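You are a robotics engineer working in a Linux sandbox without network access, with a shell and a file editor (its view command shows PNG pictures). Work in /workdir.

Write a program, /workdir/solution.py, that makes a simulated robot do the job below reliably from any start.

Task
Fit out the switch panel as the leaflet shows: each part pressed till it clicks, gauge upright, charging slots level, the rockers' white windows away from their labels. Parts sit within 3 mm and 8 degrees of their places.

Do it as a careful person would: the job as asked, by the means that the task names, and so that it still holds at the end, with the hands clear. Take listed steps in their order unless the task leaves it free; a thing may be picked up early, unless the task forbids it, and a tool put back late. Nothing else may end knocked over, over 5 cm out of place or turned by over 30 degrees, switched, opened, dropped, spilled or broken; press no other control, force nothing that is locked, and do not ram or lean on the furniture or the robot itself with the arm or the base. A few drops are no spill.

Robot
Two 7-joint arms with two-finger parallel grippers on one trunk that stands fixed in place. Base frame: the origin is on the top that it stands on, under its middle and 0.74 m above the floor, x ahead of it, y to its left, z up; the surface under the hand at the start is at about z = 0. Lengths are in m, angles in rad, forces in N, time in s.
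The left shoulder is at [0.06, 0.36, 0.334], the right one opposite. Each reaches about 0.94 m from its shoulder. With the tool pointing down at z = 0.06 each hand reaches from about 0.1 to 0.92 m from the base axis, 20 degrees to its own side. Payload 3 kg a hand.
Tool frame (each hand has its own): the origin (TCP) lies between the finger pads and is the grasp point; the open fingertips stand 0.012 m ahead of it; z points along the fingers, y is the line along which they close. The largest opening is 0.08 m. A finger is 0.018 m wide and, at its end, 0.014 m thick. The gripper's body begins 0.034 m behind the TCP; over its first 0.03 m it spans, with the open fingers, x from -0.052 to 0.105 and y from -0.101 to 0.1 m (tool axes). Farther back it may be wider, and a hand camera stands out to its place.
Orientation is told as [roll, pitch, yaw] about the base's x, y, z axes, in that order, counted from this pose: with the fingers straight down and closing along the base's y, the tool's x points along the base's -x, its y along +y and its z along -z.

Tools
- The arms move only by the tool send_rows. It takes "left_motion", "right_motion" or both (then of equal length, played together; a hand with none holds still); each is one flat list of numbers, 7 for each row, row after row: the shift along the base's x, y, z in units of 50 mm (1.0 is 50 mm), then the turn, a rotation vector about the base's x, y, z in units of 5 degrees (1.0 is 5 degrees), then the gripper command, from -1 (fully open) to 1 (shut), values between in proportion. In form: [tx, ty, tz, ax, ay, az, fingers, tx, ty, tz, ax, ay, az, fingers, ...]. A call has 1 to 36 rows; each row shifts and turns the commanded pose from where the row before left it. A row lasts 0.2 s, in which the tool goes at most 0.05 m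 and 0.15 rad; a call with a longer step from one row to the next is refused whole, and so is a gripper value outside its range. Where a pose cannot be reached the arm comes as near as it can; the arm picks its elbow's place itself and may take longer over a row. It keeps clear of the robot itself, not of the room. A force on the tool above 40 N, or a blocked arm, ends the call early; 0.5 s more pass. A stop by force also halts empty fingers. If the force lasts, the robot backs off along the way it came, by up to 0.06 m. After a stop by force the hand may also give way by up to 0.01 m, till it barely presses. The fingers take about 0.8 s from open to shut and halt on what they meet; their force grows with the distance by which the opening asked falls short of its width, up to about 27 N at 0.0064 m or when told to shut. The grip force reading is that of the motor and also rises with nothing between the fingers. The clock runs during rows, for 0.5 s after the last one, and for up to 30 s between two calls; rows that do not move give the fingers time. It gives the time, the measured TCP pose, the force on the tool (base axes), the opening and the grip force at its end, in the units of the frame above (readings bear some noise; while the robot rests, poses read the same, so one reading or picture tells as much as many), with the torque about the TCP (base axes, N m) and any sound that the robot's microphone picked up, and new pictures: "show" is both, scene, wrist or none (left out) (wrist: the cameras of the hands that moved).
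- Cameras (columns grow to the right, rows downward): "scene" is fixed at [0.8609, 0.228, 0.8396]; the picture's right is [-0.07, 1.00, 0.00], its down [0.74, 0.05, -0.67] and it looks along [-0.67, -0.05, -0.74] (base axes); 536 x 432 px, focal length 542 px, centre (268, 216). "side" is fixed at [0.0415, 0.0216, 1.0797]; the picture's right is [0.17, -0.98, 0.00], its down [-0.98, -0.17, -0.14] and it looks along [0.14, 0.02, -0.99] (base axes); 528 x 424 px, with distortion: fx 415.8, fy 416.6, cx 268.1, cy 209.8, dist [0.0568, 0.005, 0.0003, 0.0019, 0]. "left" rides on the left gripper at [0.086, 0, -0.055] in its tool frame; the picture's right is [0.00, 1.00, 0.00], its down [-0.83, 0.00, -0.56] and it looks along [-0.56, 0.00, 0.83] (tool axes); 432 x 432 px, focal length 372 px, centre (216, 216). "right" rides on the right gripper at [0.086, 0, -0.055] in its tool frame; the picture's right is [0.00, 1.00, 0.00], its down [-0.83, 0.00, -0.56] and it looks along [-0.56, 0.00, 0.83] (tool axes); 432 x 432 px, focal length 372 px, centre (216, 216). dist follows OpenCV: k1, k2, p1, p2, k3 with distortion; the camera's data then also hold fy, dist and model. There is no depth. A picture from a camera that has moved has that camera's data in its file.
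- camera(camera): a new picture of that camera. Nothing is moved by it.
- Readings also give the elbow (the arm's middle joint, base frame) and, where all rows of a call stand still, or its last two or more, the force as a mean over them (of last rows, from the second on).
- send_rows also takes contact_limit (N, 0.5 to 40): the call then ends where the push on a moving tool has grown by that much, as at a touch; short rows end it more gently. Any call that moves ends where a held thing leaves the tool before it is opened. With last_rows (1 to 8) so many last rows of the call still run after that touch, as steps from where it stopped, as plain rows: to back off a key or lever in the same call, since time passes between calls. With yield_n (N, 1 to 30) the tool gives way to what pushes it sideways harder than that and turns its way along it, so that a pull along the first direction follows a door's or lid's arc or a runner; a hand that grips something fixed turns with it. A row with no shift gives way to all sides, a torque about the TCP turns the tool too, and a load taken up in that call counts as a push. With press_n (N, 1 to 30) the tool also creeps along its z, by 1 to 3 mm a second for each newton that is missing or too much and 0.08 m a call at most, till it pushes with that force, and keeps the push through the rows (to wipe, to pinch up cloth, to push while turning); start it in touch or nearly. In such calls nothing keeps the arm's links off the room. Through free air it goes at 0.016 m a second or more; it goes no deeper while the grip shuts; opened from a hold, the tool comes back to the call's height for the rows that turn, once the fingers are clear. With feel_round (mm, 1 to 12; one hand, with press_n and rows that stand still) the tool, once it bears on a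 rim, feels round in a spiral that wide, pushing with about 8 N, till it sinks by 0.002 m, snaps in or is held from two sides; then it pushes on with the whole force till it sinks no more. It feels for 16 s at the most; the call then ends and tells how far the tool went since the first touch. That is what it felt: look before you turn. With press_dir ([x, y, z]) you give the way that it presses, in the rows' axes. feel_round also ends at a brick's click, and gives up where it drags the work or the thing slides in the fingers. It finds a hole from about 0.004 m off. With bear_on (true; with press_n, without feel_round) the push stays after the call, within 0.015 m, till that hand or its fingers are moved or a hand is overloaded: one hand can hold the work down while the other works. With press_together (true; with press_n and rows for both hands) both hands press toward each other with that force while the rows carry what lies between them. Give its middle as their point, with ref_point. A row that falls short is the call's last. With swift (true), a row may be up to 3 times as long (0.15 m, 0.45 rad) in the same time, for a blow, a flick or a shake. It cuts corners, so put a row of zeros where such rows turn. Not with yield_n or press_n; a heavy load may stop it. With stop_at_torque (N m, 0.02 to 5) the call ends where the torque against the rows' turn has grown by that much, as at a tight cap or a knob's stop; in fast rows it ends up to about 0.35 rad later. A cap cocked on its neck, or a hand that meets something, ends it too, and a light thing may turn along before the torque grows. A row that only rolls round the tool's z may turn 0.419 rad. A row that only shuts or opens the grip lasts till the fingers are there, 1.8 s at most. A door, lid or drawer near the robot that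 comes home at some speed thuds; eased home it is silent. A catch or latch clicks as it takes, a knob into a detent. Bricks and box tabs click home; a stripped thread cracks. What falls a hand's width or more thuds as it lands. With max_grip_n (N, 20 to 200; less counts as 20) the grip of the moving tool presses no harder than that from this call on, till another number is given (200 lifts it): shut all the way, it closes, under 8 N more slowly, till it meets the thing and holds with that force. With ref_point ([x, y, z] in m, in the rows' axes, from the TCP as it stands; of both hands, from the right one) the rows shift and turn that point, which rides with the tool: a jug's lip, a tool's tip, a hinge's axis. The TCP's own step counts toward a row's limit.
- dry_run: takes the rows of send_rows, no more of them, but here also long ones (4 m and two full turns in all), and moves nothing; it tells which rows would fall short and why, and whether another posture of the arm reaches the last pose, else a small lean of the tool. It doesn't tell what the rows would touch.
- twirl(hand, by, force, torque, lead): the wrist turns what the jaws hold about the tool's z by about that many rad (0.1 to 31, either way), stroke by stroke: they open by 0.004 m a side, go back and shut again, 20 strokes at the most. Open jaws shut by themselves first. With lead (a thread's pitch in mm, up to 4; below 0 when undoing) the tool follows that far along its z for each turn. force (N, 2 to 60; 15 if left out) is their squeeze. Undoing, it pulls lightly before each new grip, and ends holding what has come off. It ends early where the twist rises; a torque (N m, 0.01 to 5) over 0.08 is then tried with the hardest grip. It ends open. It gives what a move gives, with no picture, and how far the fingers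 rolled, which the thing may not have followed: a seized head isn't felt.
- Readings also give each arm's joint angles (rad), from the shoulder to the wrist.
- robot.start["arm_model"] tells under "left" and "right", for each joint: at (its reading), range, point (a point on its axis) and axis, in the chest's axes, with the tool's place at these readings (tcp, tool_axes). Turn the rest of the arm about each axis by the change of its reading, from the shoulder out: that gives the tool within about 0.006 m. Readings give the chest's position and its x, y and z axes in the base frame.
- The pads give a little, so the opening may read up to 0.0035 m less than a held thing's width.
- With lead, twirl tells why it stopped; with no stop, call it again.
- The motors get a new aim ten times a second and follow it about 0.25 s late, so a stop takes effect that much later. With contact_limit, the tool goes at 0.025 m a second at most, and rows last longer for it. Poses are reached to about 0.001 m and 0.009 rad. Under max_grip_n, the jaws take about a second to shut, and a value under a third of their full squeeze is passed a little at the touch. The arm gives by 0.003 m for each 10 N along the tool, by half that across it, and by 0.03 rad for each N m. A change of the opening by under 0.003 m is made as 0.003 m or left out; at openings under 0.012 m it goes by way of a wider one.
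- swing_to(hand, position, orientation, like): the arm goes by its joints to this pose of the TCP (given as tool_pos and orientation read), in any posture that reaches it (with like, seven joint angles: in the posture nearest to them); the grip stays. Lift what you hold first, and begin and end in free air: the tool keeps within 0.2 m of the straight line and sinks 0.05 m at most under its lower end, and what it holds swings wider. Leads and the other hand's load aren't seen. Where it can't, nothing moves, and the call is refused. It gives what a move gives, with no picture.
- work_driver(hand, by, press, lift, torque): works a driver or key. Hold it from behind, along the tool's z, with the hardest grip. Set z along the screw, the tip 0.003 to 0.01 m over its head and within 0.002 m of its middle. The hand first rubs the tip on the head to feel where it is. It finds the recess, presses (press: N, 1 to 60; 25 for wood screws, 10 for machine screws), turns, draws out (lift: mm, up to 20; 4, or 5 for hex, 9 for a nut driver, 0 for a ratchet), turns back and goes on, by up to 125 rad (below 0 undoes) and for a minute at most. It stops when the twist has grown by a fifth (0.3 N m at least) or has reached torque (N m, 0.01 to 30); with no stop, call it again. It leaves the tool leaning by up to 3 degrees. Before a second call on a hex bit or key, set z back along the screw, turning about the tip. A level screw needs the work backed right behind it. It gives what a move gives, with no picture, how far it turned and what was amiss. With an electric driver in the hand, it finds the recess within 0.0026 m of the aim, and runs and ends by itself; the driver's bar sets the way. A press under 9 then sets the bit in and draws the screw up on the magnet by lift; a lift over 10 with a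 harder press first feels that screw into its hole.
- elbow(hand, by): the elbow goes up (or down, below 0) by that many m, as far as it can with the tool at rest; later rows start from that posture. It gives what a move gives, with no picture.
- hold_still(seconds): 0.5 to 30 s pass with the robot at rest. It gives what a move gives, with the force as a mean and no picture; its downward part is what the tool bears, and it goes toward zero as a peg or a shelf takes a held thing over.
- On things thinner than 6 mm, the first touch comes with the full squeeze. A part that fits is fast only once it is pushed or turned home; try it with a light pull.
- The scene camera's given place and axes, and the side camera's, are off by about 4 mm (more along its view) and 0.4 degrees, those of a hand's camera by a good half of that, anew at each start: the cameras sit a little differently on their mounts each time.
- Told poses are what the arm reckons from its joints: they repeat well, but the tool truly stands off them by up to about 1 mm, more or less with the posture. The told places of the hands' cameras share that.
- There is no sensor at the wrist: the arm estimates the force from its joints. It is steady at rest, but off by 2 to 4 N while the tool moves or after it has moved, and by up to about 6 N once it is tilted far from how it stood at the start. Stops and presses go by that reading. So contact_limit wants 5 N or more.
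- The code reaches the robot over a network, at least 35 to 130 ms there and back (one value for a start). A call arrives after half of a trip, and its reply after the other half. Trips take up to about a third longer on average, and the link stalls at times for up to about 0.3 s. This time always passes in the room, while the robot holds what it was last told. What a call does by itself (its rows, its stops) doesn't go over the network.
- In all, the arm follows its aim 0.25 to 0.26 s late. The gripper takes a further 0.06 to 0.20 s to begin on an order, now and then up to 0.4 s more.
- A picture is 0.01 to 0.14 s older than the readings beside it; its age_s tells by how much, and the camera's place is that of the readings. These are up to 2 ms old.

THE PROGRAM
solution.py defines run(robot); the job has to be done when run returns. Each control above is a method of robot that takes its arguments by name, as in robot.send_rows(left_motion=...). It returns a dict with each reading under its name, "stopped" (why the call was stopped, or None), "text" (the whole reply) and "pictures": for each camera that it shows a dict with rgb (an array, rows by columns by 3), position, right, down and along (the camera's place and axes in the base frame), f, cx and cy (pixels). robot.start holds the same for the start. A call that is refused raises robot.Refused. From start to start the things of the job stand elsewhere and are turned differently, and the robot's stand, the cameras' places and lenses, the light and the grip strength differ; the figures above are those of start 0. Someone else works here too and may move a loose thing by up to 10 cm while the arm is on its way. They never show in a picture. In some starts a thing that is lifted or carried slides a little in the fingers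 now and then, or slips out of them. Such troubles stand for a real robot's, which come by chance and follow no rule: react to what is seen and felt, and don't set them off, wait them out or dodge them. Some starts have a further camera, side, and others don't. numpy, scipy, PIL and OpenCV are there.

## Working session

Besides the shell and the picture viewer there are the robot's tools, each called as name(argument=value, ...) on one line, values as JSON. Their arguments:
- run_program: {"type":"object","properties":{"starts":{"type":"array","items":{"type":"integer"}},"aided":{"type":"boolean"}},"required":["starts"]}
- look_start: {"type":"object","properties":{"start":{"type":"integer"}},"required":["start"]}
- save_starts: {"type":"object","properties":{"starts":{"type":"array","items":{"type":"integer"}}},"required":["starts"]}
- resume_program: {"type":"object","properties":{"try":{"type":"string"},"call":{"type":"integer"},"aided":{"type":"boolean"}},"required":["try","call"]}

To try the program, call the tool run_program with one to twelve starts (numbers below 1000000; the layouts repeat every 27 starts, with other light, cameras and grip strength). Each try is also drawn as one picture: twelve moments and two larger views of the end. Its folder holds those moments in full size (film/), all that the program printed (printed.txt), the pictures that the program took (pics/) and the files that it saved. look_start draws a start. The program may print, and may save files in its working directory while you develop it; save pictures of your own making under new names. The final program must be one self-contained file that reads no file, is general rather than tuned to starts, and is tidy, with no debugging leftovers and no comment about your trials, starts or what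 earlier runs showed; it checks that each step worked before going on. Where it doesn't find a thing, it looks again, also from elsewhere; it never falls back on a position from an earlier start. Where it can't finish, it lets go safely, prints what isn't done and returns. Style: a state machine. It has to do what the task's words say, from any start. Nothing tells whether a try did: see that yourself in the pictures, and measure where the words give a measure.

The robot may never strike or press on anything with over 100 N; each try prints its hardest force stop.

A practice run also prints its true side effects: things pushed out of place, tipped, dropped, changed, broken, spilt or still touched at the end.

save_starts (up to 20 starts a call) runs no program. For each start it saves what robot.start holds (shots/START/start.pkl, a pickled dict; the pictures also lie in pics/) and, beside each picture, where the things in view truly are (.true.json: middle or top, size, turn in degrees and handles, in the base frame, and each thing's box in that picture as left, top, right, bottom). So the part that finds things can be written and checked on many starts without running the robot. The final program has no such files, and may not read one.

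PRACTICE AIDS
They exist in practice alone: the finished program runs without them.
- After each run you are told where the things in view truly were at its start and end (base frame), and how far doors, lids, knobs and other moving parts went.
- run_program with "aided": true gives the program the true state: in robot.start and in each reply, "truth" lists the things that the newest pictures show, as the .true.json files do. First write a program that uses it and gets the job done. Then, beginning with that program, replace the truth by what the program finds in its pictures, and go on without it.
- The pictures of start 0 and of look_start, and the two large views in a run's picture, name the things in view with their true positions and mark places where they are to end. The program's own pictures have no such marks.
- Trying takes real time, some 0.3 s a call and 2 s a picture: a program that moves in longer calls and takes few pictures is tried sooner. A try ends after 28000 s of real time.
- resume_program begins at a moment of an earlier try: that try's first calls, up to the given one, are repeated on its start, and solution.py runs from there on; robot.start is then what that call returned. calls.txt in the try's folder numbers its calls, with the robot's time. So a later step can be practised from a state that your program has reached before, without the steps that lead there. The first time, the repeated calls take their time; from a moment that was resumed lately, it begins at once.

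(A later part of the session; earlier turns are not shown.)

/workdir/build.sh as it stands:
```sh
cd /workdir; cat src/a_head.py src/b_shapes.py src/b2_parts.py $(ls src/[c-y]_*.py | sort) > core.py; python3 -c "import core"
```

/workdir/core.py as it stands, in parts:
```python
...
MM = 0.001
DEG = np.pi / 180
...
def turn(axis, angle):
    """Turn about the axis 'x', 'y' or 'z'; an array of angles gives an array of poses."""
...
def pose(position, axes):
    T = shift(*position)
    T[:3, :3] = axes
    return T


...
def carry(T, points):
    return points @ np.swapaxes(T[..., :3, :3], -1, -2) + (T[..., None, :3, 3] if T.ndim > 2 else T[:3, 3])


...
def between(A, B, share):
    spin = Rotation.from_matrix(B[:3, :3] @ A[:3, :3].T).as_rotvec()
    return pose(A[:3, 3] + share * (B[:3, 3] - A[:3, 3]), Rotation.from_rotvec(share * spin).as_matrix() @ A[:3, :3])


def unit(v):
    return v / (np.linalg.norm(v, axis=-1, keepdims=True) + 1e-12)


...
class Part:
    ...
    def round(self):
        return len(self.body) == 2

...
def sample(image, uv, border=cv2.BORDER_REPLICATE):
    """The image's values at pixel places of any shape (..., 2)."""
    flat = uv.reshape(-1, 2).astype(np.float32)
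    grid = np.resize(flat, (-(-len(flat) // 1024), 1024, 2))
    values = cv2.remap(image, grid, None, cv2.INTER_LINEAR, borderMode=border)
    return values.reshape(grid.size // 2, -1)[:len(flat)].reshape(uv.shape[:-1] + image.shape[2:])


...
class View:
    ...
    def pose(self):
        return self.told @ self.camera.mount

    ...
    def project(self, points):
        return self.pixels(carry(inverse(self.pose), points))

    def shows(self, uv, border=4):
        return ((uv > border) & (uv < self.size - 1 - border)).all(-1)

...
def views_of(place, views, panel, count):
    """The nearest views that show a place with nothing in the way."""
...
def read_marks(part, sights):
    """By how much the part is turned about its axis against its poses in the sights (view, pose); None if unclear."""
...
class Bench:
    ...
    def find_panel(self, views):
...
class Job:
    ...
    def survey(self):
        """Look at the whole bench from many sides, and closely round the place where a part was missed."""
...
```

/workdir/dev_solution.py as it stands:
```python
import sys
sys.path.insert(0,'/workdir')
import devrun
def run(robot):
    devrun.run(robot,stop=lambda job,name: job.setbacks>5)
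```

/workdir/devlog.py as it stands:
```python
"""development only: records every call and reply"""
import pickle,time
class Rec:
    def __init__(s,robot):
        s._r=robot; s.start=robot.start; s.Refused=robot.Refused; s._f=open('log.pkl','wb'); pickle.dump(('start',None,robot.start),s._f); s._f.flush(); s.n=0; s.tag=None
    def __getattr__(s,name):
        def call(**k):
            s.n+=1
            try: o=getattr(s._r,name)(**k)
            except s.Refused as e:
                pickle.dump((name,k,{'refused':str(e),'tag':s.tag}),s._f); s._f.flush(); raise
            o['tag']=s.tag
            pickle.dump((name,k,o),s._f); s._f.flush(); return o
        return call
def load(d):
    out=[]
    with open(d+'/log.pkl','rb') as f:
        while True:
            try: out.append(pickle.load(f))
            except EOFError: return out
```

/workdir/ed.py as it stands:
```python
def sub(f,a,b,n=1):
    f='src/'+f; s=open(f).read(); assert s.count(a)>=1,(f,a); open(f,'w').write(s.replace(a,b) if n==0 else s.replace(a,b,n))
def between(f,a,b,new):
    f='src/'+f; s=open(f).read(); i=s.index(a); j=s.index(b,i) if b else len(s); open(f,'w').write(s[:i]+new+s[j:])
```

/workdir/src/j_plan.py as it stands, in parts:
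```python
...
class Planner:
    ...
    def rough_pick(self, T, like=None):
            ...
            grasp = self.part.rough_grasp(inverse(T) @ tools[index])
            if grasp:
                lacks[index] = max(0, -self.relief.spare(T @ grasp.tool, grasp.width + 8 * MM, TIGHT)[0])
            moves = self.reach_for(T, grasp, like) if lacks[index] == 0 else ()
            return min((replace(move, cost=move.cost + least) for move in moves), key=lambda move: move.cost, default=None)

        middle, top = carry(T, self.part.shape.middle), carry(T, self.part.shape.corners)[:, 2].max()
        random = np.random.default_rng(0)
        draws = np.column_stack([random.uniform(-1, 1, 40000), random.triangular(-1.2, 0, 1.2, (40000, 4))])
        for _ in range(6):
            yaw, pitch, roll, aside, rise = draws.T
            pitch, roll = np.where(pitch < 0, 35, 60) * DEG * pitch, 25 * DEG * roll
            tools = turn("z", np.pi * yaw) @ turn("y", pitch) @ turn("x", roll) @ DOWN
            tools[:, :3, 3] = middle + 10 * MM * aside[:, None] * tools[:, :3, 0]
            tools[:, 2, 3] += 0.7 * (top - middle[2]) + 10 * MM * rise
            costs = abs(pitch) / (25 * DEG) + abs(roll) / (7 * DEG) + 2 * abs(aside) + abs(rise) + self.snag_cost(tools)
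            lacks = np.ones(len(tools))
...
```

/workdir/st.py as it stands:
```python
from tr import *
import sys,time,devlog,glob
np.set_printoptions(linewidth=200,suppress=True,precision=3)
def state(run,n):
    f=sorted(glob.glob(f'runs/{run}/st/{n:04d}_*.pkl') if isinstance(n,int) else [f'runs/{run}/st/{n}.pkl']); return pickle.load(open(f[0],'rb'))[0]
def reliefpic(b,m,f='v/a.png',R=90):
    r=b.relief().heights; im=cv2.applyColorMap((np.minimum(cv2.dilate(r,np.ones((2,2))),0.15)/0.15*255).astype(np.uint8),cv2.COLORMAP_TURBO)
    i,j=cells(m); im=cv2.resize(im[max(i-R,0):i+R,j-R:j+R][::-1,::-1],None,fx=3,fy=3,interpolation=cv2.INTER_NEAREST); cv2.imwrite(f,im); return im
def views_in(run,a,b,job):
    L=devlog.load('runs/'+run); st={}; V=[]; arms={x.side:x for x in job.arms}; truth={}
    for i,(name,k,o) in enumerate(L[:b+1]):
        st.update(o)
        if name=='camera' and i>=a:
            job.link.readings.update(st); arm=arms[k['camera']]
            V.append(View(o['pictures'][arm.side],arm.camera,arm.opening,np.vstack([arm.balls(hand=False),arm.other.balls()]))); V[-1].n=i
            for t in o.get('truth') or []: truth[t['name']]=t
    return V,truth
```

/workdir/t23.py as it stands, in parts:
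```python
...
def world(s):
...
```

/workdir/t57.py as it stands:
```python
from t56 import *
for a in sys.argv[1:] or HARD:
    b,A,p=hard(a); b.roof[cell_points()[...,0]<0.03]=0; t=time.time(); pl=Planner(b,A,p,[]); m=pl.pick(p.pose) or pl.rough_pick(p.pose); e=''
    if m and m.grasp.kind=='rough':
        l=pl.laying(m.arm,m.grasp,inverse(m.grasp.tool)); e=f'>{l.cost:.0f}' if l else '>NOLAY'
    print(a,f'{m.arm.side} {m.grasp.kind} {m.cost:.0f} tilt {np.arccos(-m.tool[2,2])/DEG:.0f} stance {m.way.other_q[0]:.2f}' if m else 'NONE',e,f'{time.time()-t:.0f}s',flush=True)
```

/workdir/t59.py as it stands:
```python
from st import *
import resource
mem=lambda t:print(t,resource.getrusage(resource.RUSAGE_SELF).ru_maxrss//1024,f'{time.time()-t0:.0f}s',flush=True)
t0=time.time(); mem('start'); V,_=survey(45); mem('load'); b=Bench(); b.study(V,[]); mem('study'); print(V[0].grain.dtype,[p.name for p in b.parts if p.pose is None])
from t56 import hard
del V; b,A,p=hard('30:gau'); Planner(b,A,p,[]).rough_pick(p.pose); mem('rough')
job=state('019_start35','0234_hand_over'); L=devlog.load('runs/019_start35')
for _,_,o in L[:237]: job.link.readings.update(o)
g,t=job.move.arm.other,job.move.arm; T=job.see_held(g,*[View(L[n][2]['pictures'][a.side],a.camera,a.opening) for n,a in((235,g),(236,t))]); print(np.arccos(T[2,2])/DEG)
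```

```bash
cd /workdir && export OPENBLAS_NUM_THREADS=1; python3 - <<'EOF'
from ed import *
between('g_find.py','    jitter = np.array(list(itertools.product(np.arange(-1.5','    if not scores:','''    jitters = MM * np.array(list(itertools.product(np.arange(-1.5, 1.6, 0.5), np.arange(-1.5, 1.6, 0.5), [0])))
    points = MM * carry(turn("z", angles), np.column_stack([marks, np.full(len(marks), height)]))
    scores = []
    for view, T in sights:
        uv = view.project(carry(T, points))
        if unit(view.pose[:3, 3] - T[:3, 3]) @ T[:3, 2] > 0.25 and view.shows(uv, 8).all():
            image, middle = sign * np.log(view.smooth.min(2) + 8), points.mean((0, 1))
            ground = np.percentile(sample(image, uv), 30)
            offsets = view.project(carry(T, middle + jitters)) - view.project(carry(T, middle))
            scores.append(np.max([np.clip(sample(image, uv + offset) - ground, -0.05, 0.8).mean(1) for offset in offsets], 0))
''')
EOF
cp core.py old/core_a.py; sh build.sh; python3 t59.py; python3 - <<'EOF'
from st import *
from t23 import world
for s in (28,33,36,40,47):
    V,truth=survey(s); b,_=world(s); b.panel=None; b.find_panel(V); o=[]
    for p in b.parts:
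        if p.marks:
            a=read_marks(p,[(v,p.pose) for v in views_of(p.pose[:3, 3] - [0, 0, 0.02], V, b.panel, 8)]); o.append(None if a is None else round(a/DEG,1))
    print(s,o)
EOF
cp dev_solution.py solution.py
```

```text
start 94 0s
load 166 0s
study 355 17s
complex64 []
rough 520 28s
76.12294065772129
28 [np.float64(0.0), np.float64(0.0), np.float64(0.0), np.float64(0.0), None, np.float64(0.0)]
33 [np.float64(0.0), np.float64(0.5), np.float64(0.0), np.float64(0.0), np.float64(0.0), np.float64(0.0)]
36 [np.float64(0.0), np.float64(0.0), np.float64(0.0), np.float64(0.0), np.float64(0.0), np.float64(0.0)]
40 [np.float64(0.0), np.float64(0.0), np.float64(0.0), np.float64(0.0), None, np.float64(0.0)]
47 [np.float64(0.0), np.float64(0.5), np.float64(0.0), np.float64(0.0), np.float64(0.0), np.float64(0.0)]
```

```bash
cd /workdir && export OPENBLAS_NUM_THREADS=1; sed -i 's/uniform(-1, 1, 40000), random.triangular(-1.2, 0, 1.2, (40000, 4))/uniform(-1, 1, 20000), random.triangular(-1.2, 0, 1.2, (20000, 4))/' src/j_plan.py; sh build.sh; python3 t57.py; rm -rf runs/01[0-1]_* runs/00[3-9]_*
```

```text
29:gau left rough 10 tilt 19 stance 0.04 >2 1s
29:kno left rough 13 tilt 46 stance -1.85 >4 1s
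30:gau right rough 11 tilt 44 stance -1.20 >1 8s
37:gau left rough 19 tilt 13 stance -0.23 >1 1s
41:dim left rough 16 tilt 57 stance 0.40 >NOLAY 1s
45:kno NONE  1s
32:gre right rough 7 tilt 2 stance -1.24 >10 6s
```

run_program(starts=[29,30,37,41,45,53], aided=true)

```text
start 29: the program ran to its end; ended at 1659 s after 1119 calls; force stops 0; side effects: none; picture: runs/022_start29/film.png
truly, at the start (base frame, m): switch panel middle [0.277, -0.089, 0.026], turned -90.0 degrees; battery gauge middle [0.198, -0.354, 0.02], turned -18.0 degrees; charging outlet middle [0.446, -0.329, 0.021], turned 113.0 degrees; power outlet middle [0.408, -0.115, 0.015], turned -79.0 degrees; dimmer unit middle [0.299, -0.302, 0.016], turned -124.0 degrees; dimmer knob middle [0.099, -0.229, 0.01], turned -118.0 degrees; yellow rocker switch middle [0.252, 0.165, 0.012], turned 139.0 degrees; blue rocker switch middle [0.328, 0.092, 0.012], turned 162.0 degrees; green rocker switch middle [0.16, -0.09, 0.012], turned 179.0 degrees; red rocker switch middle [0.391, 0.07, 0.012], turned 178.0 degrees; leaflet middle [0.577, -0.059, 0.133], turned -86.0 degrees; rack back board middle [0.39, -0.545, 0.049], turned -90.0 degrees; rack upright middle [0.267, -0.428, 0.058], turned -90.0 degrees; rack upright middle [0.267, -0.48, 0.058], turned -90.0 degrees; back board holder middle [0.39, -0.545, 0.012], turned -90.0 degrees; rack upright middle [0.267, -0.532, 0.058], turned -90.0 degrees
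truly, at the end (base frame, m): switch panel middle [0.277, -0.089, 0.026], turned -90.0 degrees; battery gauge middle [0.313, -0.003, 0.043], turned -89.0 degrees; charging outlet middle [0.313, -0.074, 0.042], turned -90.0 degrees; power outlet middle [0.313, -0.129, 0.042], turned 48.0 degrees; dimmer unit middle [0.313, -0.185, 0.051], turned -180.0 degrees; dimmer knob middle [0.313, -0.185, 0.07], turned 135.0 degrees; yellow rocker switch middle [0.249, -0.005, 0.046], turned -89.0 degrees; blue rocker switch middle [0.249, -0.061, 0.046], turned -90.0 degrees; green rocker switch middle [0.249, -0.117, 0.046], turned -90.0 degrees; red rocker switch middle [0.249, -0.173, 0.046], turned -90.0 degrees
Setback: the left arm cannot follow the planned way.
Setback: the left arm cannot follow the planned way.
Setback: the left arm cannot follow the planned way.
Setback: the left arm cannot follow the planned way.
Setback: the left arm cannot follow the planned way.
Setback: the left arm cannot follow the planned way.
Setback: the left arm cannot follow the planned way.
Setback: the left arm cannot follow the planned way.
Setback: no clear route for the left arm.
Setback: the left arm did not arrive: it fell short.
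Setback: the gauge is not in sight.
gauge: clicked, 1.8 mm and 1.0 degrees from its place
charging outlet: clicked, 1.1 mm and 0.7 degrees from its place
power outlet: clicked, 0.7 mm and 0.4 degrees from its place
Setback: the dimmer has to be handed over another way.
Setback: the dimmer has to be handed over another way.
dimmer: clicked, 0.3 mm and 1.1 degrees from its place
knob: clicked, 0.3 mm and 0.2 degrees from its place
Setback: the red rocker slipped out of the right hand.
red rocker: clicked, 0.6 mm and 0.4 degrees from its place
green rocker: clicked, 0.5 mm and 0.4 degrees from its place
Setback: the blue rocker is not in sight.
blue rocker: clicked, 1.0 mm and 0.8 degrees from its place
Setback: the yellow rocker slipped out of the right hand.
yellow rocker: clicked, 0.6 mm and 1.0 degrees from its place
All parts are fitted and have clicked.

start 30: the program did not end by itself; ended at 28012 s after 17154 calls; force stops 0; side effects: sp rocker red is still touched; picture: runs/022_start30/film.png
truly, at the start (base frame, m): switch panel middle [0.278, -0.324, 0.026], turned -90.0 degrees; battery gauge middle [0.121, -0.497, 0.02], turned -25.0 degrees; charging outlet middle [0.16, -0.235, 0.021], turned 139.0 degrees; power outlet middle [0.427, -0.36, 0.015], turned 79.0 degrees; dimmer unit middle [0.159, -0.599, 0.016], turned -175.0 degrees; dimmer knob middle [0.426, -0.612, 0.01], turned -84.0 degrees; yellow rocker switch middle [0.433, -0.276, 0.012], turned 149.0 degrees; blue rocker switch middle [0.131, -0.123, 0.012], turned -162.0 degrees; green rocker switch middle [0.284, -0.085, 0.012], turned -103.0 degrees; red rocker switch middle [0.352, -0.507, 0.012], turned 126.0 degrees; leaflet middle [0.599, -0.315,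 0.133], turned -90.0 degrees; rack upright middle [0.267, -0.678, 0.058], turned -90.0 degrees; rack upright middle [0.267, -0.73, 0.058], turned -90.0 degrees; rack back board middle [0.39, -0.795, 0.049], turned -90.0 degrees; multimeter middle [0.93, -0.11, 0.177], turned 90.0 degrees; upright holder middle [0.26, -0.73, 0.012], turned -90.0 degrees
truly, at the end (base frame, m): switch panel middle [0.28, -0.323, 0.026], turned -89.0 degrees; battery gauge middle [0.314, -0.237, 0.043], turned -89.0 degrees; charging outlet middle [0.315, -0.308, 0.042], turned -90.0 degrees; power outlet middle [0.316, -0.363, 0.042], turned -69.0 degrees; dimmer unit middle [0.317, -0.419, 0.051], turned 91.0 degrees; dimmer knob middle [0.317, -0.419, 0.07], turned -115.0 degrees; yellow rocker switch middle [0.433, -0.276, 0.012], turned 149.0 degrees; blue rocker switch middle [0.131, -0.123, 0.012], turned -162.0 degrees; green rocker switch middle [0.284, -0.085, 0.012], turned -103.0 degrees; red rocker switch middle [0.371, -0.069, 0.102], turned -113.0 degrees; strainer bowl middle [0.3, 0.055, 0.028], turned -90.0 degrees; strainer screen middle [0.22, 0.055, 0.026], turned -90.0 degrees; red hose tail middle [0.381, 0.14, 0.031], turned -90.0 degrees; yellow hose tail middle [0.327, 0.14, 0.031], turned -90.0 degrees; hose tail holder middle [0.3, 0.14, 0.01], turned -90.0 degrees; blue hose tail middle [0.273, 0.14, 0.031], turned -90.0 degrees
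gauge: clicked, 0.7 mm and 0.7 degrees from its place
charging outlet: clicked, 1.3 mm and 0.9 degrees from its place
power outlet: clicked, 0.7 mm and 1.3 degrees from its place
dimmer: clicked, 3.9 mm and 0.7 degrees from its place
knob: clicked, 1.1 mm and 0.1 degrees from its place
Setback: the red rocker is not in sight.
Setback: the red rocker is not in sight.
Setback: the red rocker is not in sight.

start 37: the program ran to its end; ended at 1525 s after 1023 calls; force stops 0; side effects: none; picture: runs/022_start37/film.png
truly, at the start (base frame, m): switch panel middle [0.287, -0.167, 0.026], turned -80.0 degrees; battery gauge middle [0.231, -0.399, 0.02], turned -92.0 degrees; charging outlet middle [0.445, -0.247, 0.021], turned -105.0 degrees; power outlet middle [0.311, -0.364, 0.015], turned 58.0 degrees; dimmer unit middle [0.401, -0.354, 0.016], turned -102.0 degrees; dimmer knob middle [0.437, -0.421, 0.01], turned -155.0 degrees; yellow rocker switch middle [0.142, 0.209, 0.012], turned -11.0 degrees; blue rocker switch middle [0.322, 0.029, 0.012], turned -26.0 degrees; green rocker switch middle [0.07, -0.106, 0.012], turned 86.0 degrees; red rocker switch middle [0.197, 0.022, 0.012], turned 17.0 degrees; leaflet middle [0.599, -0.115, 0.133], turned -90.0 degrees; rack back board middle [0.39, -0.595, 0.049], turned -90.0 degrees; rack upright middle [0.267, -0.53, 0.058], turned -90.0 degrees; rack upright middle [0.267, -0.582, 0.058], turned -90.0 degrees; rack upright middle [0.267, -0.478, 0.058], turned -90.0 degrees; heat gun cord middle [0.815, 0.154, 0.165]
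truly, at the end (base frame, m): switch panel middle [0.287, -0.165, 0.026], turned -80.0 degrees; battery gauge middle [0.308, -0.075, 0.043], turned -80.0 degrees; charging outlet middle [0.32, -0.145, 0.042], turned -78.0 degrees; power outlet middle [0.329, -0.199, 0.042], turned 113.0 degrees; dimmer unit middle [0.339, -0.254, 0.051], turned -80.0 degrees; dimmer knob middle [0.339, -0.254, 0.07], turned 84.0 degrees; yellow rocker switch middle [0.246, -0.087, 0.046], turned -80.0 degrees; blue rocker switch middle [0.255, -0.142, 0.046], turned -80.0 degrees; green rocker switch middle [0.264, -0.198, 0.046], turned -80.0 degrees; red rocker switch middle [0.274, -0.253, 0.046], turned -80.0 degrees
truly, parts that move: heat gun switch turns from -24 (shut) to 24 (open) degrees: -24 at the start, -24 to -24 on the way, -24 at the end; multimeter dial turns from 0 (shut) to 120 (open) degrees: -0 at the start, -0 to -0 on the way, -0 at the end; label printer cover turns from 0 (shut) to 110 (open) degrees: -0 at the start, -0 to -0 on the way, -0 at the end
Setback: the gauge slipped out of the left hand.
gauge: clicked, 2.8 mm and 0.3 degrees from its place
charging outlet: clicked, 1.3 mm and 2.8 degrees from its place
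power outlet: clicked, 1.3 mm and 1.0 degrees from its place
Setback: the dimmer slipped out of the right hand.
Setback: the dimmer slipped out of the right hand.
dimmer: clicked, 0.4 mm and 0.3 degrees from its place
knob: clicked, 0.4 mm and 0.1 degrees from its place
Setback: the red rocker has to be picked another way.
red rocker: clicked, 1.0 mm and 0.5 degrees from its place
Setback: no clear route for the left arm.
green rocker: clicked, 0.7 mm and 1.0 degrees from its place
blue rocker: clicked, 0.6 mm and 0.7 degrees from its place
yellow rocker: clicked, 0.6 mm and 0.8 degrees from its place
All parts are fitted and have clicked.

start 41: the program ran to its end; ended at 955 s after 678 calls; force stops 0; side effects: none; picture: runs/022_start41/film.png
truly, at the start (base frame, m): switch panel middle [0.27, -0.015, 0.026], turned -90.0 degrees; battery gauge middle [0.118, -0.08, 0.02], turned -32.0 degrees; charging outlet middle [0.331, -0.206, 0.021], turned -98.0 degrees; power outlet middle [0.193, -0.219, 0.015], turned 32.0 degrees; dimmer unit middle [0.184, -0.308, 0.016], turned 2.0 degrees; dimmer knob middle [0.364, -0.306, 0.01], turned 127.0 degrees; yellow rocker switch middle [0.416, 0.315, 0.012], turned 72.0 degrees; blue rocker switch middle [0.364, 0.194, 0.012], turned 158.0 degrees; green rocker switch middle [0.141, 0.232, 0.012], turned -165.0 degrees; red rocker switch middle [0.402, 0.091, 0.012], turned -159.0 degrees; leaflet middle [0.57, -0.04, 0.133], turned -95.0 degrees; red hose tail middle [0.381, 0.44, 0.031], turned -90.0 degrees; rack upright middle [0.267, -0.378, 0.058], turned -90.0 degrees; strainer bowl middle [0.3, 0.355, 0.028], turned -90.0 degrees; yellow hose tail middle [0.327, 0.44, 0.031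], turned -90.0 degrees; rack back board middle [0.39, -0.495, 0.049], turned -90.0 degrees
truly, at the end (base frame, m): switch panel middle [0.269, -0.013, 0.026], turned -90.0 degrees; battery gauge middle [0.306, 0.072, 0.043], turned -90.0 degrees; charging outlet middle [0.305, 0.001, 0.042], turned 90.0 degrees; power outlet middle [0.305, -0.054, 0.042], turned 104.0 degrees; dimmer unit middle [0.304, -0.11, 0.051], turned 90.0 degrees; dimmer knob middle [0.304, -0.11, 0.07], turned -155.0 degrees; yellow rocker switch middle [0.242, 0.071, 0.046], turned -90.0 degrees; blue rocker switch middle [0.241, 0.015, 0.046], turned -90.0 degrees; green rocker switch middle [0.241, -0.041, 0.046], turned -90.0 degrees; red rocker switch middle [0.24, -0.097, 0.046], turned -90.0 degrees
gauge: clicked, 1.7 mm and 0.5 degrees from its place
charging outlet: clicked, 0.8 mm and 3.0 degrees from its place
power outlet: clicked, 1.0 mm and 0.7 degrees from its place
Setback: the dimmer has to be picked another way.
dimmer: clicked, 0.4 mm and 1.3 degrees from its place
Setback: the knob does not go into its seat.
knob: clicked, 0.5 mm and 0.1 degrees from its place
red rocker: clicked, 0.7 mm and 1.1 degrees from its place
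green rocker: clicked, 0.7 mm and 0.7 degrees from its place
blue rocker: clicked, 0.6 mm and 1.1 degrees from its place
yellow rocker: clicked, 0.5 mm and 0.9 degrees from its place
All parts are fitted and have clicked.

start 45: the program ran to its end; ended at 1463 s after 1009 calls; force stops 0; side effects: none; picture: runs/022_start45/film.png
truly, at the start (base frame, m): switch panel middle [0.2, -0.031, 0.026], turned 2.0 degrees; battery gauge middle [0.249, -0.226, 0.02], turned 37.0 degrees; charging outlet middle [0.414, -0.084, 0.021], turned 48.0 degrees; power outlet middle [0.124, -0.197, 0.015], turned -154.0 degrees; dimmer unit middle [0.445, -0.287, 0.016], turned -73.0 degrees; dimmer knob middle [0.237, -0.321, 0.01], turned 70.0 degrees; yellow rocker switch middle [0.229, 0.105, 0.012], turned -76.0 degrees; blue rocker switch middle [0.21, 0.266, 0.012], turned 177.0 degrees; green rocker switch middle [0.319, 0.203, 0.012], turned 148.0 degrees; red rocker switch middle [0.133, 0.218, 0.012], turned 8.0 degrees; multimeter middle [0.93, 0.19, 0.177], turned 90.0 degrees; leaflet middle [0.578, 0.043, 0.133], turned -86.0 degrees; multimeter dial middle [0.955, 0.19, 0.205], turned to -0.0 degrees (shut 0.0, open 120.0); heat gun middle [0.892, -0.057, 0.193], turned 82.0 degrees; rack back board middle [0.39, -0.495, 0.049], turned -90.0 degrees; red hose tail middle [0.381, 0.44, 0.031], turned -90.0 degrees
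truly, at the end (base frame, m): switch panel middle [0.193, -0.03, 0.026], turned 1.0 degrees; battery gauge middle [0.107, 0.005, 0.043], turned 1.0 degrees; charging outlet middle [0.178, 0.006, 0.042], turned -179.0 degrees; power outlet middle [0.233, 0.006, 0.042], turned 14.0 degrees; dimmer unit middle [0.289, 0.007, 0.051], turned -180.0 degrees; dimmer knob middle [0.289, 0.007, 0.07], turned 77.0 degrees; yellow rocker switch middle [0.11, -0.059, 0.046], turned 1.0 degrees; blue rocker switch middle [0.166, -0.059, 0.046], turned 1.0 degrees; green rocker switch middle [0.222, -0.058, 0.046], turned 0.0 degrees; red rocker switch middle [0.278, -0.058, 0.046], turned 1.0 degrees
truly, parts that move: multimeter dial turns from 0 (shut) to 120 (open) degrees: -0 at the start, -0 to -0 on the way, -0 at the end
gauge: clicked, 1.3 mm and 0.1 degrees from its place
charging outlet: clicked, 1.9 mm and 0.7 degrees from its place
Setback: the power outlet does not go into its seat.
power outlet: clicked, 0.7 mm and 1.0 degrees from its place
dimmer: clicked, 1.1 mm and 0.2 degrees from its place
Setback: there is no room to pick the knob.
knob: clicked, 0.9 mm and 0.4 degrees from its place
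red rocker: clicked, 1.3 mm and 0.0 degrees from its place
green rocker: clicked, 1.0 mm and 1.3 degrees from its place
Setback: the blue rocker is not where it was.
blue rocker: clicked, 1.0 mm and 0.7 degrees from its place
Setback: the yellow rocker cannot be seated as it is held.
Setback: no clear route for the left arm.
Setback: the yellow rocker is not in sight.
yellow rocker: clicked, 0.5 mm and 3.3 degrees from its place
All parts are fitted and have clicked.

start 53: the program ran to its end; ended at 887 s after 602 calls; force stops 0; side effects: sp rocker red is still touched; picture: runs/022_start53/film.png
truly, at the start (base frame, m): switch panel middle [0.175, -0.639, 0.026], turned -4.0 degrees; battery gauge middle [0.186, -0.491, 0.02], turned -67.0 degrees; charging outlet middle [0.49, -0.67, 0.021], turned -58.0 degrees; power outlet middle [0.323, -0.357, 0.015], turned -170.0 degrees; dimmer unit middle [0.359, -0.526, 0.016], turned 29.0 degrees; dimmer knob middle [0.359, -0.616, 0.01], turned -137.0 degrees; yellow rocker switch middle [0.401, -0.353, 0.012], turned -160.0 degrees; green rocker switch middle [0.323, -0.182, 0.012], turned -151.0 degrees; red rocker switch middle [0.204, -0.162, 0.012], turned 4.0 degrees; leaflet middle [0.562, -0.36, 0.133], turned -88.0 degrees; red hose tail middle [0.381, 0.04, 0.031], turned -90.0 degrees; yellow hose tail middle [0.327, 0.04, 0.031], turned -90.0 degrees; strainer bowl middle [0.3, -0.045, 0.028], turned -90.0 degrees; hose tail holder middle [0.3, 0.04, 0.01], turned -90.0 degrees; blue hose tail middle [0.273, 0.04, 0.031], turned -90.0 degrees; rack upright middle [0.267, -0.778, 0.058], turned -90.0 degrees
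truly, at the end (base frame, m): switch panel middle [0.177, -0.639, 0.026], turned -4.0 degrees; battery gauge middle [0.094, -0.597, 0.043], turned -4.0 degrees; charging outlet middle [0.165, -0.602, 0.042], turned 176.0 degrees; power outlet middle [0.219, -0.606, 0.042], turned 146.0 degrees; dimmer unit middle [0.275, -0.61, 0.051], turned 176.0 degrees; dimmer knob middle [0.275, -0.61, 0.07], turned 157.0 degrees; yellow rocker switch middle [0.401, -0.353, 0.012], turned -160.0 degrees; green rocker switch middle [0.323, -0.182, 0.012], turned -151.0 degrees; red rocker switch middle [0.411, 0.087, 0.257], turned 90.0 degrees; red hose tail middle [0.381, 0.04, 0.031], turned -90.0 degrees; yellow hose tail middle [0.327, 0.04, 0.031], turned -90.0 degrees; blue hose tail middle [0.273, 0.04, 0.031], turned -90.0 degrees; hose tail holder middle [0.3, 0.04, 0.01], turned -90.0 degrees; strainer bowl middle [0.3, -0.045, 0.028], turned -90.0 degrees; green hose tail middle [0.219, 0.04, 0.031], turned -90.0 degrees; strainer screen middle [0.22, -0.045, 0.026], turned -90.0 degrees
truly, parts that move: heat gun switch turns from -24 (shut) to 24 (open) degrees: -24 at the start, -24 to -24 on the way, -24 at the end; multimeter dial turns from 0 (shut) to 120 (open) degrees: 0 at the start, 0 to 0 on the way, 0 at the end
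Setback: the right arm did not arrive: it fell short.
Setback: no clear route for the right arm.
Setback: no clear route for the right arm.
Setback: the gauge is not in sight.
gauge: clicked, 0.5 mm and 0.2 degrees from its place
charging outlet: clicked, 1.7 mm and 0.9 degrees from its place
Setback: the power outlet does not go into its seat.
power outlet: clicked, 0.3 mm and 0.4 degrees from its place
dimmer: clicked, 1.4 mm and 0.1 degrees from its place
Setback: the knob does not go into its seat.
knob: clicked, 1.0 mm and 0.1 degrees from its place
Setback: the left arm did not arrive: stopped in row 1 (left hand): the force on the tool changed by as much as was asked; the commanded pose now lies on the row's line, as far along as the tool got.
Setback: the left arm did not arrive: stopped in row 1 (left hand): the force on the tool changed by as much as was asked; the commanded pose now lies on the row's line, as far along as the tool got.
Setback: the left arm did not arrive: stopped in row 2 (left hand): the force on the tool changed by as much as was asked; the commanded pose now lies on the row's line, as far along as the tool got.
Setback: the left arm did not arrive: stopped in row 2 (left hand): the force on the tool changed by as much as was asked; the commanded pose now lies on the row's line, as far along as the tool got.
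Setback: the left arm did not arrive: stopped in row 2 (left hand): the force on the tool changed by as much as was asked; the commanded pose now lies on the row's line, as far along as the tool got.
Setback: the red rocker has to be handed over another way.
```

```bash
cd /workdir; rm -rf runs/022_start30/pics; du -sh runs/022_start30; grep -n "red rocker\]" runs/022_start30/trace.txt | grep -E "approach|!!|survey" | cut -c1-90 | head -12; grep "red rocker\]" runs/022_start30/trace.txt | grep approach | awk '{print $6,$7}' | sort | uniq -c; awk '/red rocker/{f=1} f' runs/022_start53/trace.txt | cut -c1-130 | head -40
```

```text
16G	runs/022_start30
130:361 t=544/603 approach [red rocker] right rough 2.9
137:384 t=576/636 approach [red rocker] right rough 0.6
144:406 t=610/675 approach [red rocker] left rough 0.6
151:433 t=652/715 approach [red rocker] right rough 0.9
158:460 t=698/760 approach [red rocker] right rough 0.4
165:484 t=738/804 approach [red rocker] right rough 0.5
172:508 t=776/844 approach [red rocker] left rough 0.5
179:535 t=817/883 approach [red rocker] left rough 0.7
186:555 t=843/911 approach [red rocker] left rough 0.7
193:574 t=868/937 approach [red rocker] left rough 0.7
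200:593 t=893/962 approach [red rocker] right rough 0.6
207:622 t=944/1014 approach [red rocker] right rough 0.8
    173 left rough
    512 right rough
512 t=768/828 approach [red rocker] left rough 0.8
519 t=779/834 inspect [red rocker]
      fit red ro m 0.79 moved [-0.3  1.3 -0.1] [-0.  -0.1  0. ] truth-err [-1.1  1.3  0.2] tilt 85/84 yaw -176/4.0
520 t=779/835 pick [red rocker] left rough 0.8
525 t=788/841 decide [red rocker]
525 t=788/841 lay_down [red rocker]
536 t=804/860 choose [red rocker]
536 t=804/861 approach [red rocker] left body 15.2
541 t=812/866 inspect [red rocker]
      fit red ro m 0.88 moved [-0.8 -0.7 -0.7] [-0.  0.  0.] truth-err [-2.   0.4 -0.4] tilt 84/84 yaw -151/29.0
542 t=812/867 pick [red rocker] left body 12.7
   !! the left arm did not arrive: stopped in row 1 (left hand): the force on the tool changed by as much as was asked; the comman
545 t=815/870 recover [red rocker]
546 t=817/870 choose [red rocker]
546 t=817/872 approach [red rocker] left body 16.7
549 t=820/873 inspect [red rocker]
      fit red ro m 0.88 moved [ 0.1  0.1 -0.1] [-0.   0.   0.1] truth-err [-1.9  0.5 -0.5] tilt 84/84 yaw -151/29.0
550 t=820/875 pick [red rocker] left body 16.7
   !! the left arm did not arrive: stopped in row 1 (left hand): the force on the tool changed by as much as was asked; the comman
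553 t=824/877 recover [red rocker]
554 t=826/878 choose [red rocker]
554 t=826/879 approach [red rocker] left body 20.7
557 t=829/881 inspect [red rocker]
      fit red ro m 0.88 moved [ 0.2 -0.1 -0.1] [-0.1  0.1  0. ] truth-err [-1.7  0.4 -0.6] tilt 84/84 yaw -151/29.0
558 t=829/882 pick [red rocker] left body 23.2
   !! the left arm did not arrive: stopped in row 2 (left hand): the force on the tool changed by as much as was asked; the comman
561 t=834/885 recover [red rocker]
562 t=835/886 choose [red rocker]
562 t=835/887 approach [red rocker] left body 27.2
565 t=839/889 inspect [red rocker]
      fit red ro m 0.88 moved [-0.5 -0.3  0.1] [-0.  0. -0.] truth-err [-2.2  0.1 -0.5] tilt 84/84 yaw -151/29.0
566 t=839/890 pick [red rocker] left body 24.7
   !! the left arm did not arrive: stopped in row 2 (left hand): the force on the tool changed by as much as was asked; the comman
569 t=844/893 recover [red rocker]
570 t=845/894 choose [red rocker]
570 t=845/895 approach [red rocker] left body 28.7
573 t=849/897 inspect [red rocker]
      fit red ro m 0.89 moved [0.1 0.3 0.1] [-0.   0.1 -0. ] truth-err [-2.1  0.4 -0.5] tilt 84/84 yaw -151/29.0
574 t=849/898 pick [red rocker] left body 28.7
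   !! the left arm did not arrive: stopped in row 2 (left hand): the force on the tool changed by as much as was asked; the comman
```

```bash
cd /workdir; ls; wc -l src/*; du -sh runs/* | sort -h | tail -8; df -h . | tail -1; cat devrun.py dev_solution.py
```

```text
__pycache__
build.sh
calls.py
core.py
crop.py
dev2.py
dev_solution.py
devlog.py
devrun.py
dump.py
ed.py
meas.py
mkset.py
mont.py
old
pics
runs
shots
solution.py
src
st.py
start0
survey_prog.py
sv.py
t10.py
t11.py
t12.py
t13.py
t14.py
t15.py
t16.py
t17.py
t18.py
t19.py
t20.py
t21.py
t22.py
t23.py
t23b.py
t24.py
t25.py
t26.py
t27.py
t28.py
t29.py
t30.py
t31.py
t32.py
t33.py
t34.py
t35.py
t36.py
t37.py
t38.py
t39.py
t40.py
t41.py
t42.py
t43.py
t44.py
t45.py
t46.py
t47.py
t48.py
t49.py
t50.py
t51.py
t52.py
t53.py
t54.py
t55.py
t56.py
t57.py
t58.py
t59.py
t9.py
tr.py
truthtab.py
v
   106 src/a_head.py
   165 src/b2_parts.py
   107 src/b_shapes.py
   117 src/c_arm.py
   211 src/d_view.py
   183 src/e_motion.py
   161 src/f_room.py
   208 src/g_find.py
   112 src/h_bench.py
   263 src/j_plan.py
   363 src/k_job.py
  1996 total
749M	runs/019_start32
787M	runs/019_start36
834M	runs/022_start37
847M	runs/022_start45
908M	runs/016_start42
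942M	runs/019_start34
957M	runs/022_start29
16G	runs/022_start30
/dev/vda        252G   31G   51G  38% /
"""development harness: logs states, fits and truth; can resume from a saved state"""
import os
os.environ['OPENBLAS_NUM_THREADS']='1'
import core,pickle,time,traceback,sys
from core import *
from devlog import Rec
NAMES={'gauge':'battery gauge','charging outlet':'charging outlet','power outlet':'power outlet','dimmer':'dimmer unit','knob':'dimmer knob',**{c+' rocker':c+' rocker switch' for c in ROCKER_COLOURS}}
def overlay(view,shape,Ts,hidden=None,sc=2):
    im=cv2.resize(view.rgb[:,:,::-1].astype(np.uint8),None,fx=sc,fy=sc,interpolation=cv2.INTER_CUBIC)
    for T,col in zip(Ts,[(0,255,0),(0,0,255),(255,255,0)]):
        _,uv,_=view.edge_points(shape,inverse(view.pose)@T,hidden or (lambda p:np.zeros(len(p),bool)))
        for u in uv: cv2.circle(im,tuple(np.round((u+0.5)*sc-0.5).astype(int).tolist()),1,col,-1)
    return im
def run(robot,stop=None):
    rec=Rec(robot); log=open('trace.txt','w'); os.makedirs('st',exist_ok=True); os.makedirs('fit',exist_ok=True)
    def say(*a): print(*a,file=log,flush=True)
    job=Job(rec) if 'arm_model' in robot.start and robot.start.get('clock',0)<0.01 else None; state=job and job.raise_hands
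    if job is None:
        path=open('/workdir/resume.txt').read().split()
        job,name=pickle.load(open(path[0],'rb')); job.link.robot=rec; job.link.readings.update(robot.start); state=getattr(job,path[1] if len(path)>1 else name); rec.n=int(path[0].split('/')[-1][:4])
    fit0=core.fit; cur=['']
    def fit(shape,T,sights,frame,sigmas):
        R,m=fit0(shape,T,sights,frame,sigmas); part=next((p for p in job.bench.parts if p.shape is shape),None); name=part.name if part else 'panel'
        t=next((t for t in job.link.readings.get('truth') or [] if t['name']==NAMES.get(name,'switch panel')),None); e=''
        if t: e=f" truth-err {((carry(R,shape.middle)-t['centre'])*1e3).round(1)} tilt {np.arccos(R[2,2].clip(-1,1))/DEG:.0f}/{t['tilt']} yaw {heading(R)/DEG:.0f}/{t['yaw']}"
        d=step_of(inverse(frame)@R@inverse(T)@frame)
        say(f"      fit {name[:6]} m {m:.2f} moved {(d[:3]*1e3).round(1)} {(d[3:]/DEG).round(1)}{e}")
        cv2.imwrite(f'fit/{rec.n:04d}_{cur[0]}_{name[:3]}.jpg',np.hstack([overlay(view,shape,[R],hidden) for view,hidden in sights]))
        return R,m
    core.fit=fit
    t0=time.time()
    while state:
        cur[0]=state.__name__
        job.link.robot=None
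        for p in job.bench.parts: p.shape.aspects={}
        pickle.dump((job,cur[0]),open(f'st/{rec.n:04d}_{cur[0]}.pkl','wb')); job.link.robot=rec
        m=job.move
        say(f"{rec.n} t={job.link.readings['clock']:.0f}/{time.time()-t0:.0f} {cur[0]} [{job.part.name}]"+(f" {m.arm.side} {m.grasp.kind} {m.cost:.1f}" if m and cur[0] in('approach','hold_out','carry_to_seat','pick') else ''))
        if stop and stop(job,cur[0]): break
        try: state=state()
        except Setback as e:
            job.trouble,state=e,job.recover; say('   !!',e)
        except Exception:
            say(traceback.format_exc()); traceback.print_exc(); break
import sys
sys.path.insert(0,'/workdir')
import devrun
def run(robot):
    devrun.run(robot,stop=lambda job,name: job.setbacks>5)
```

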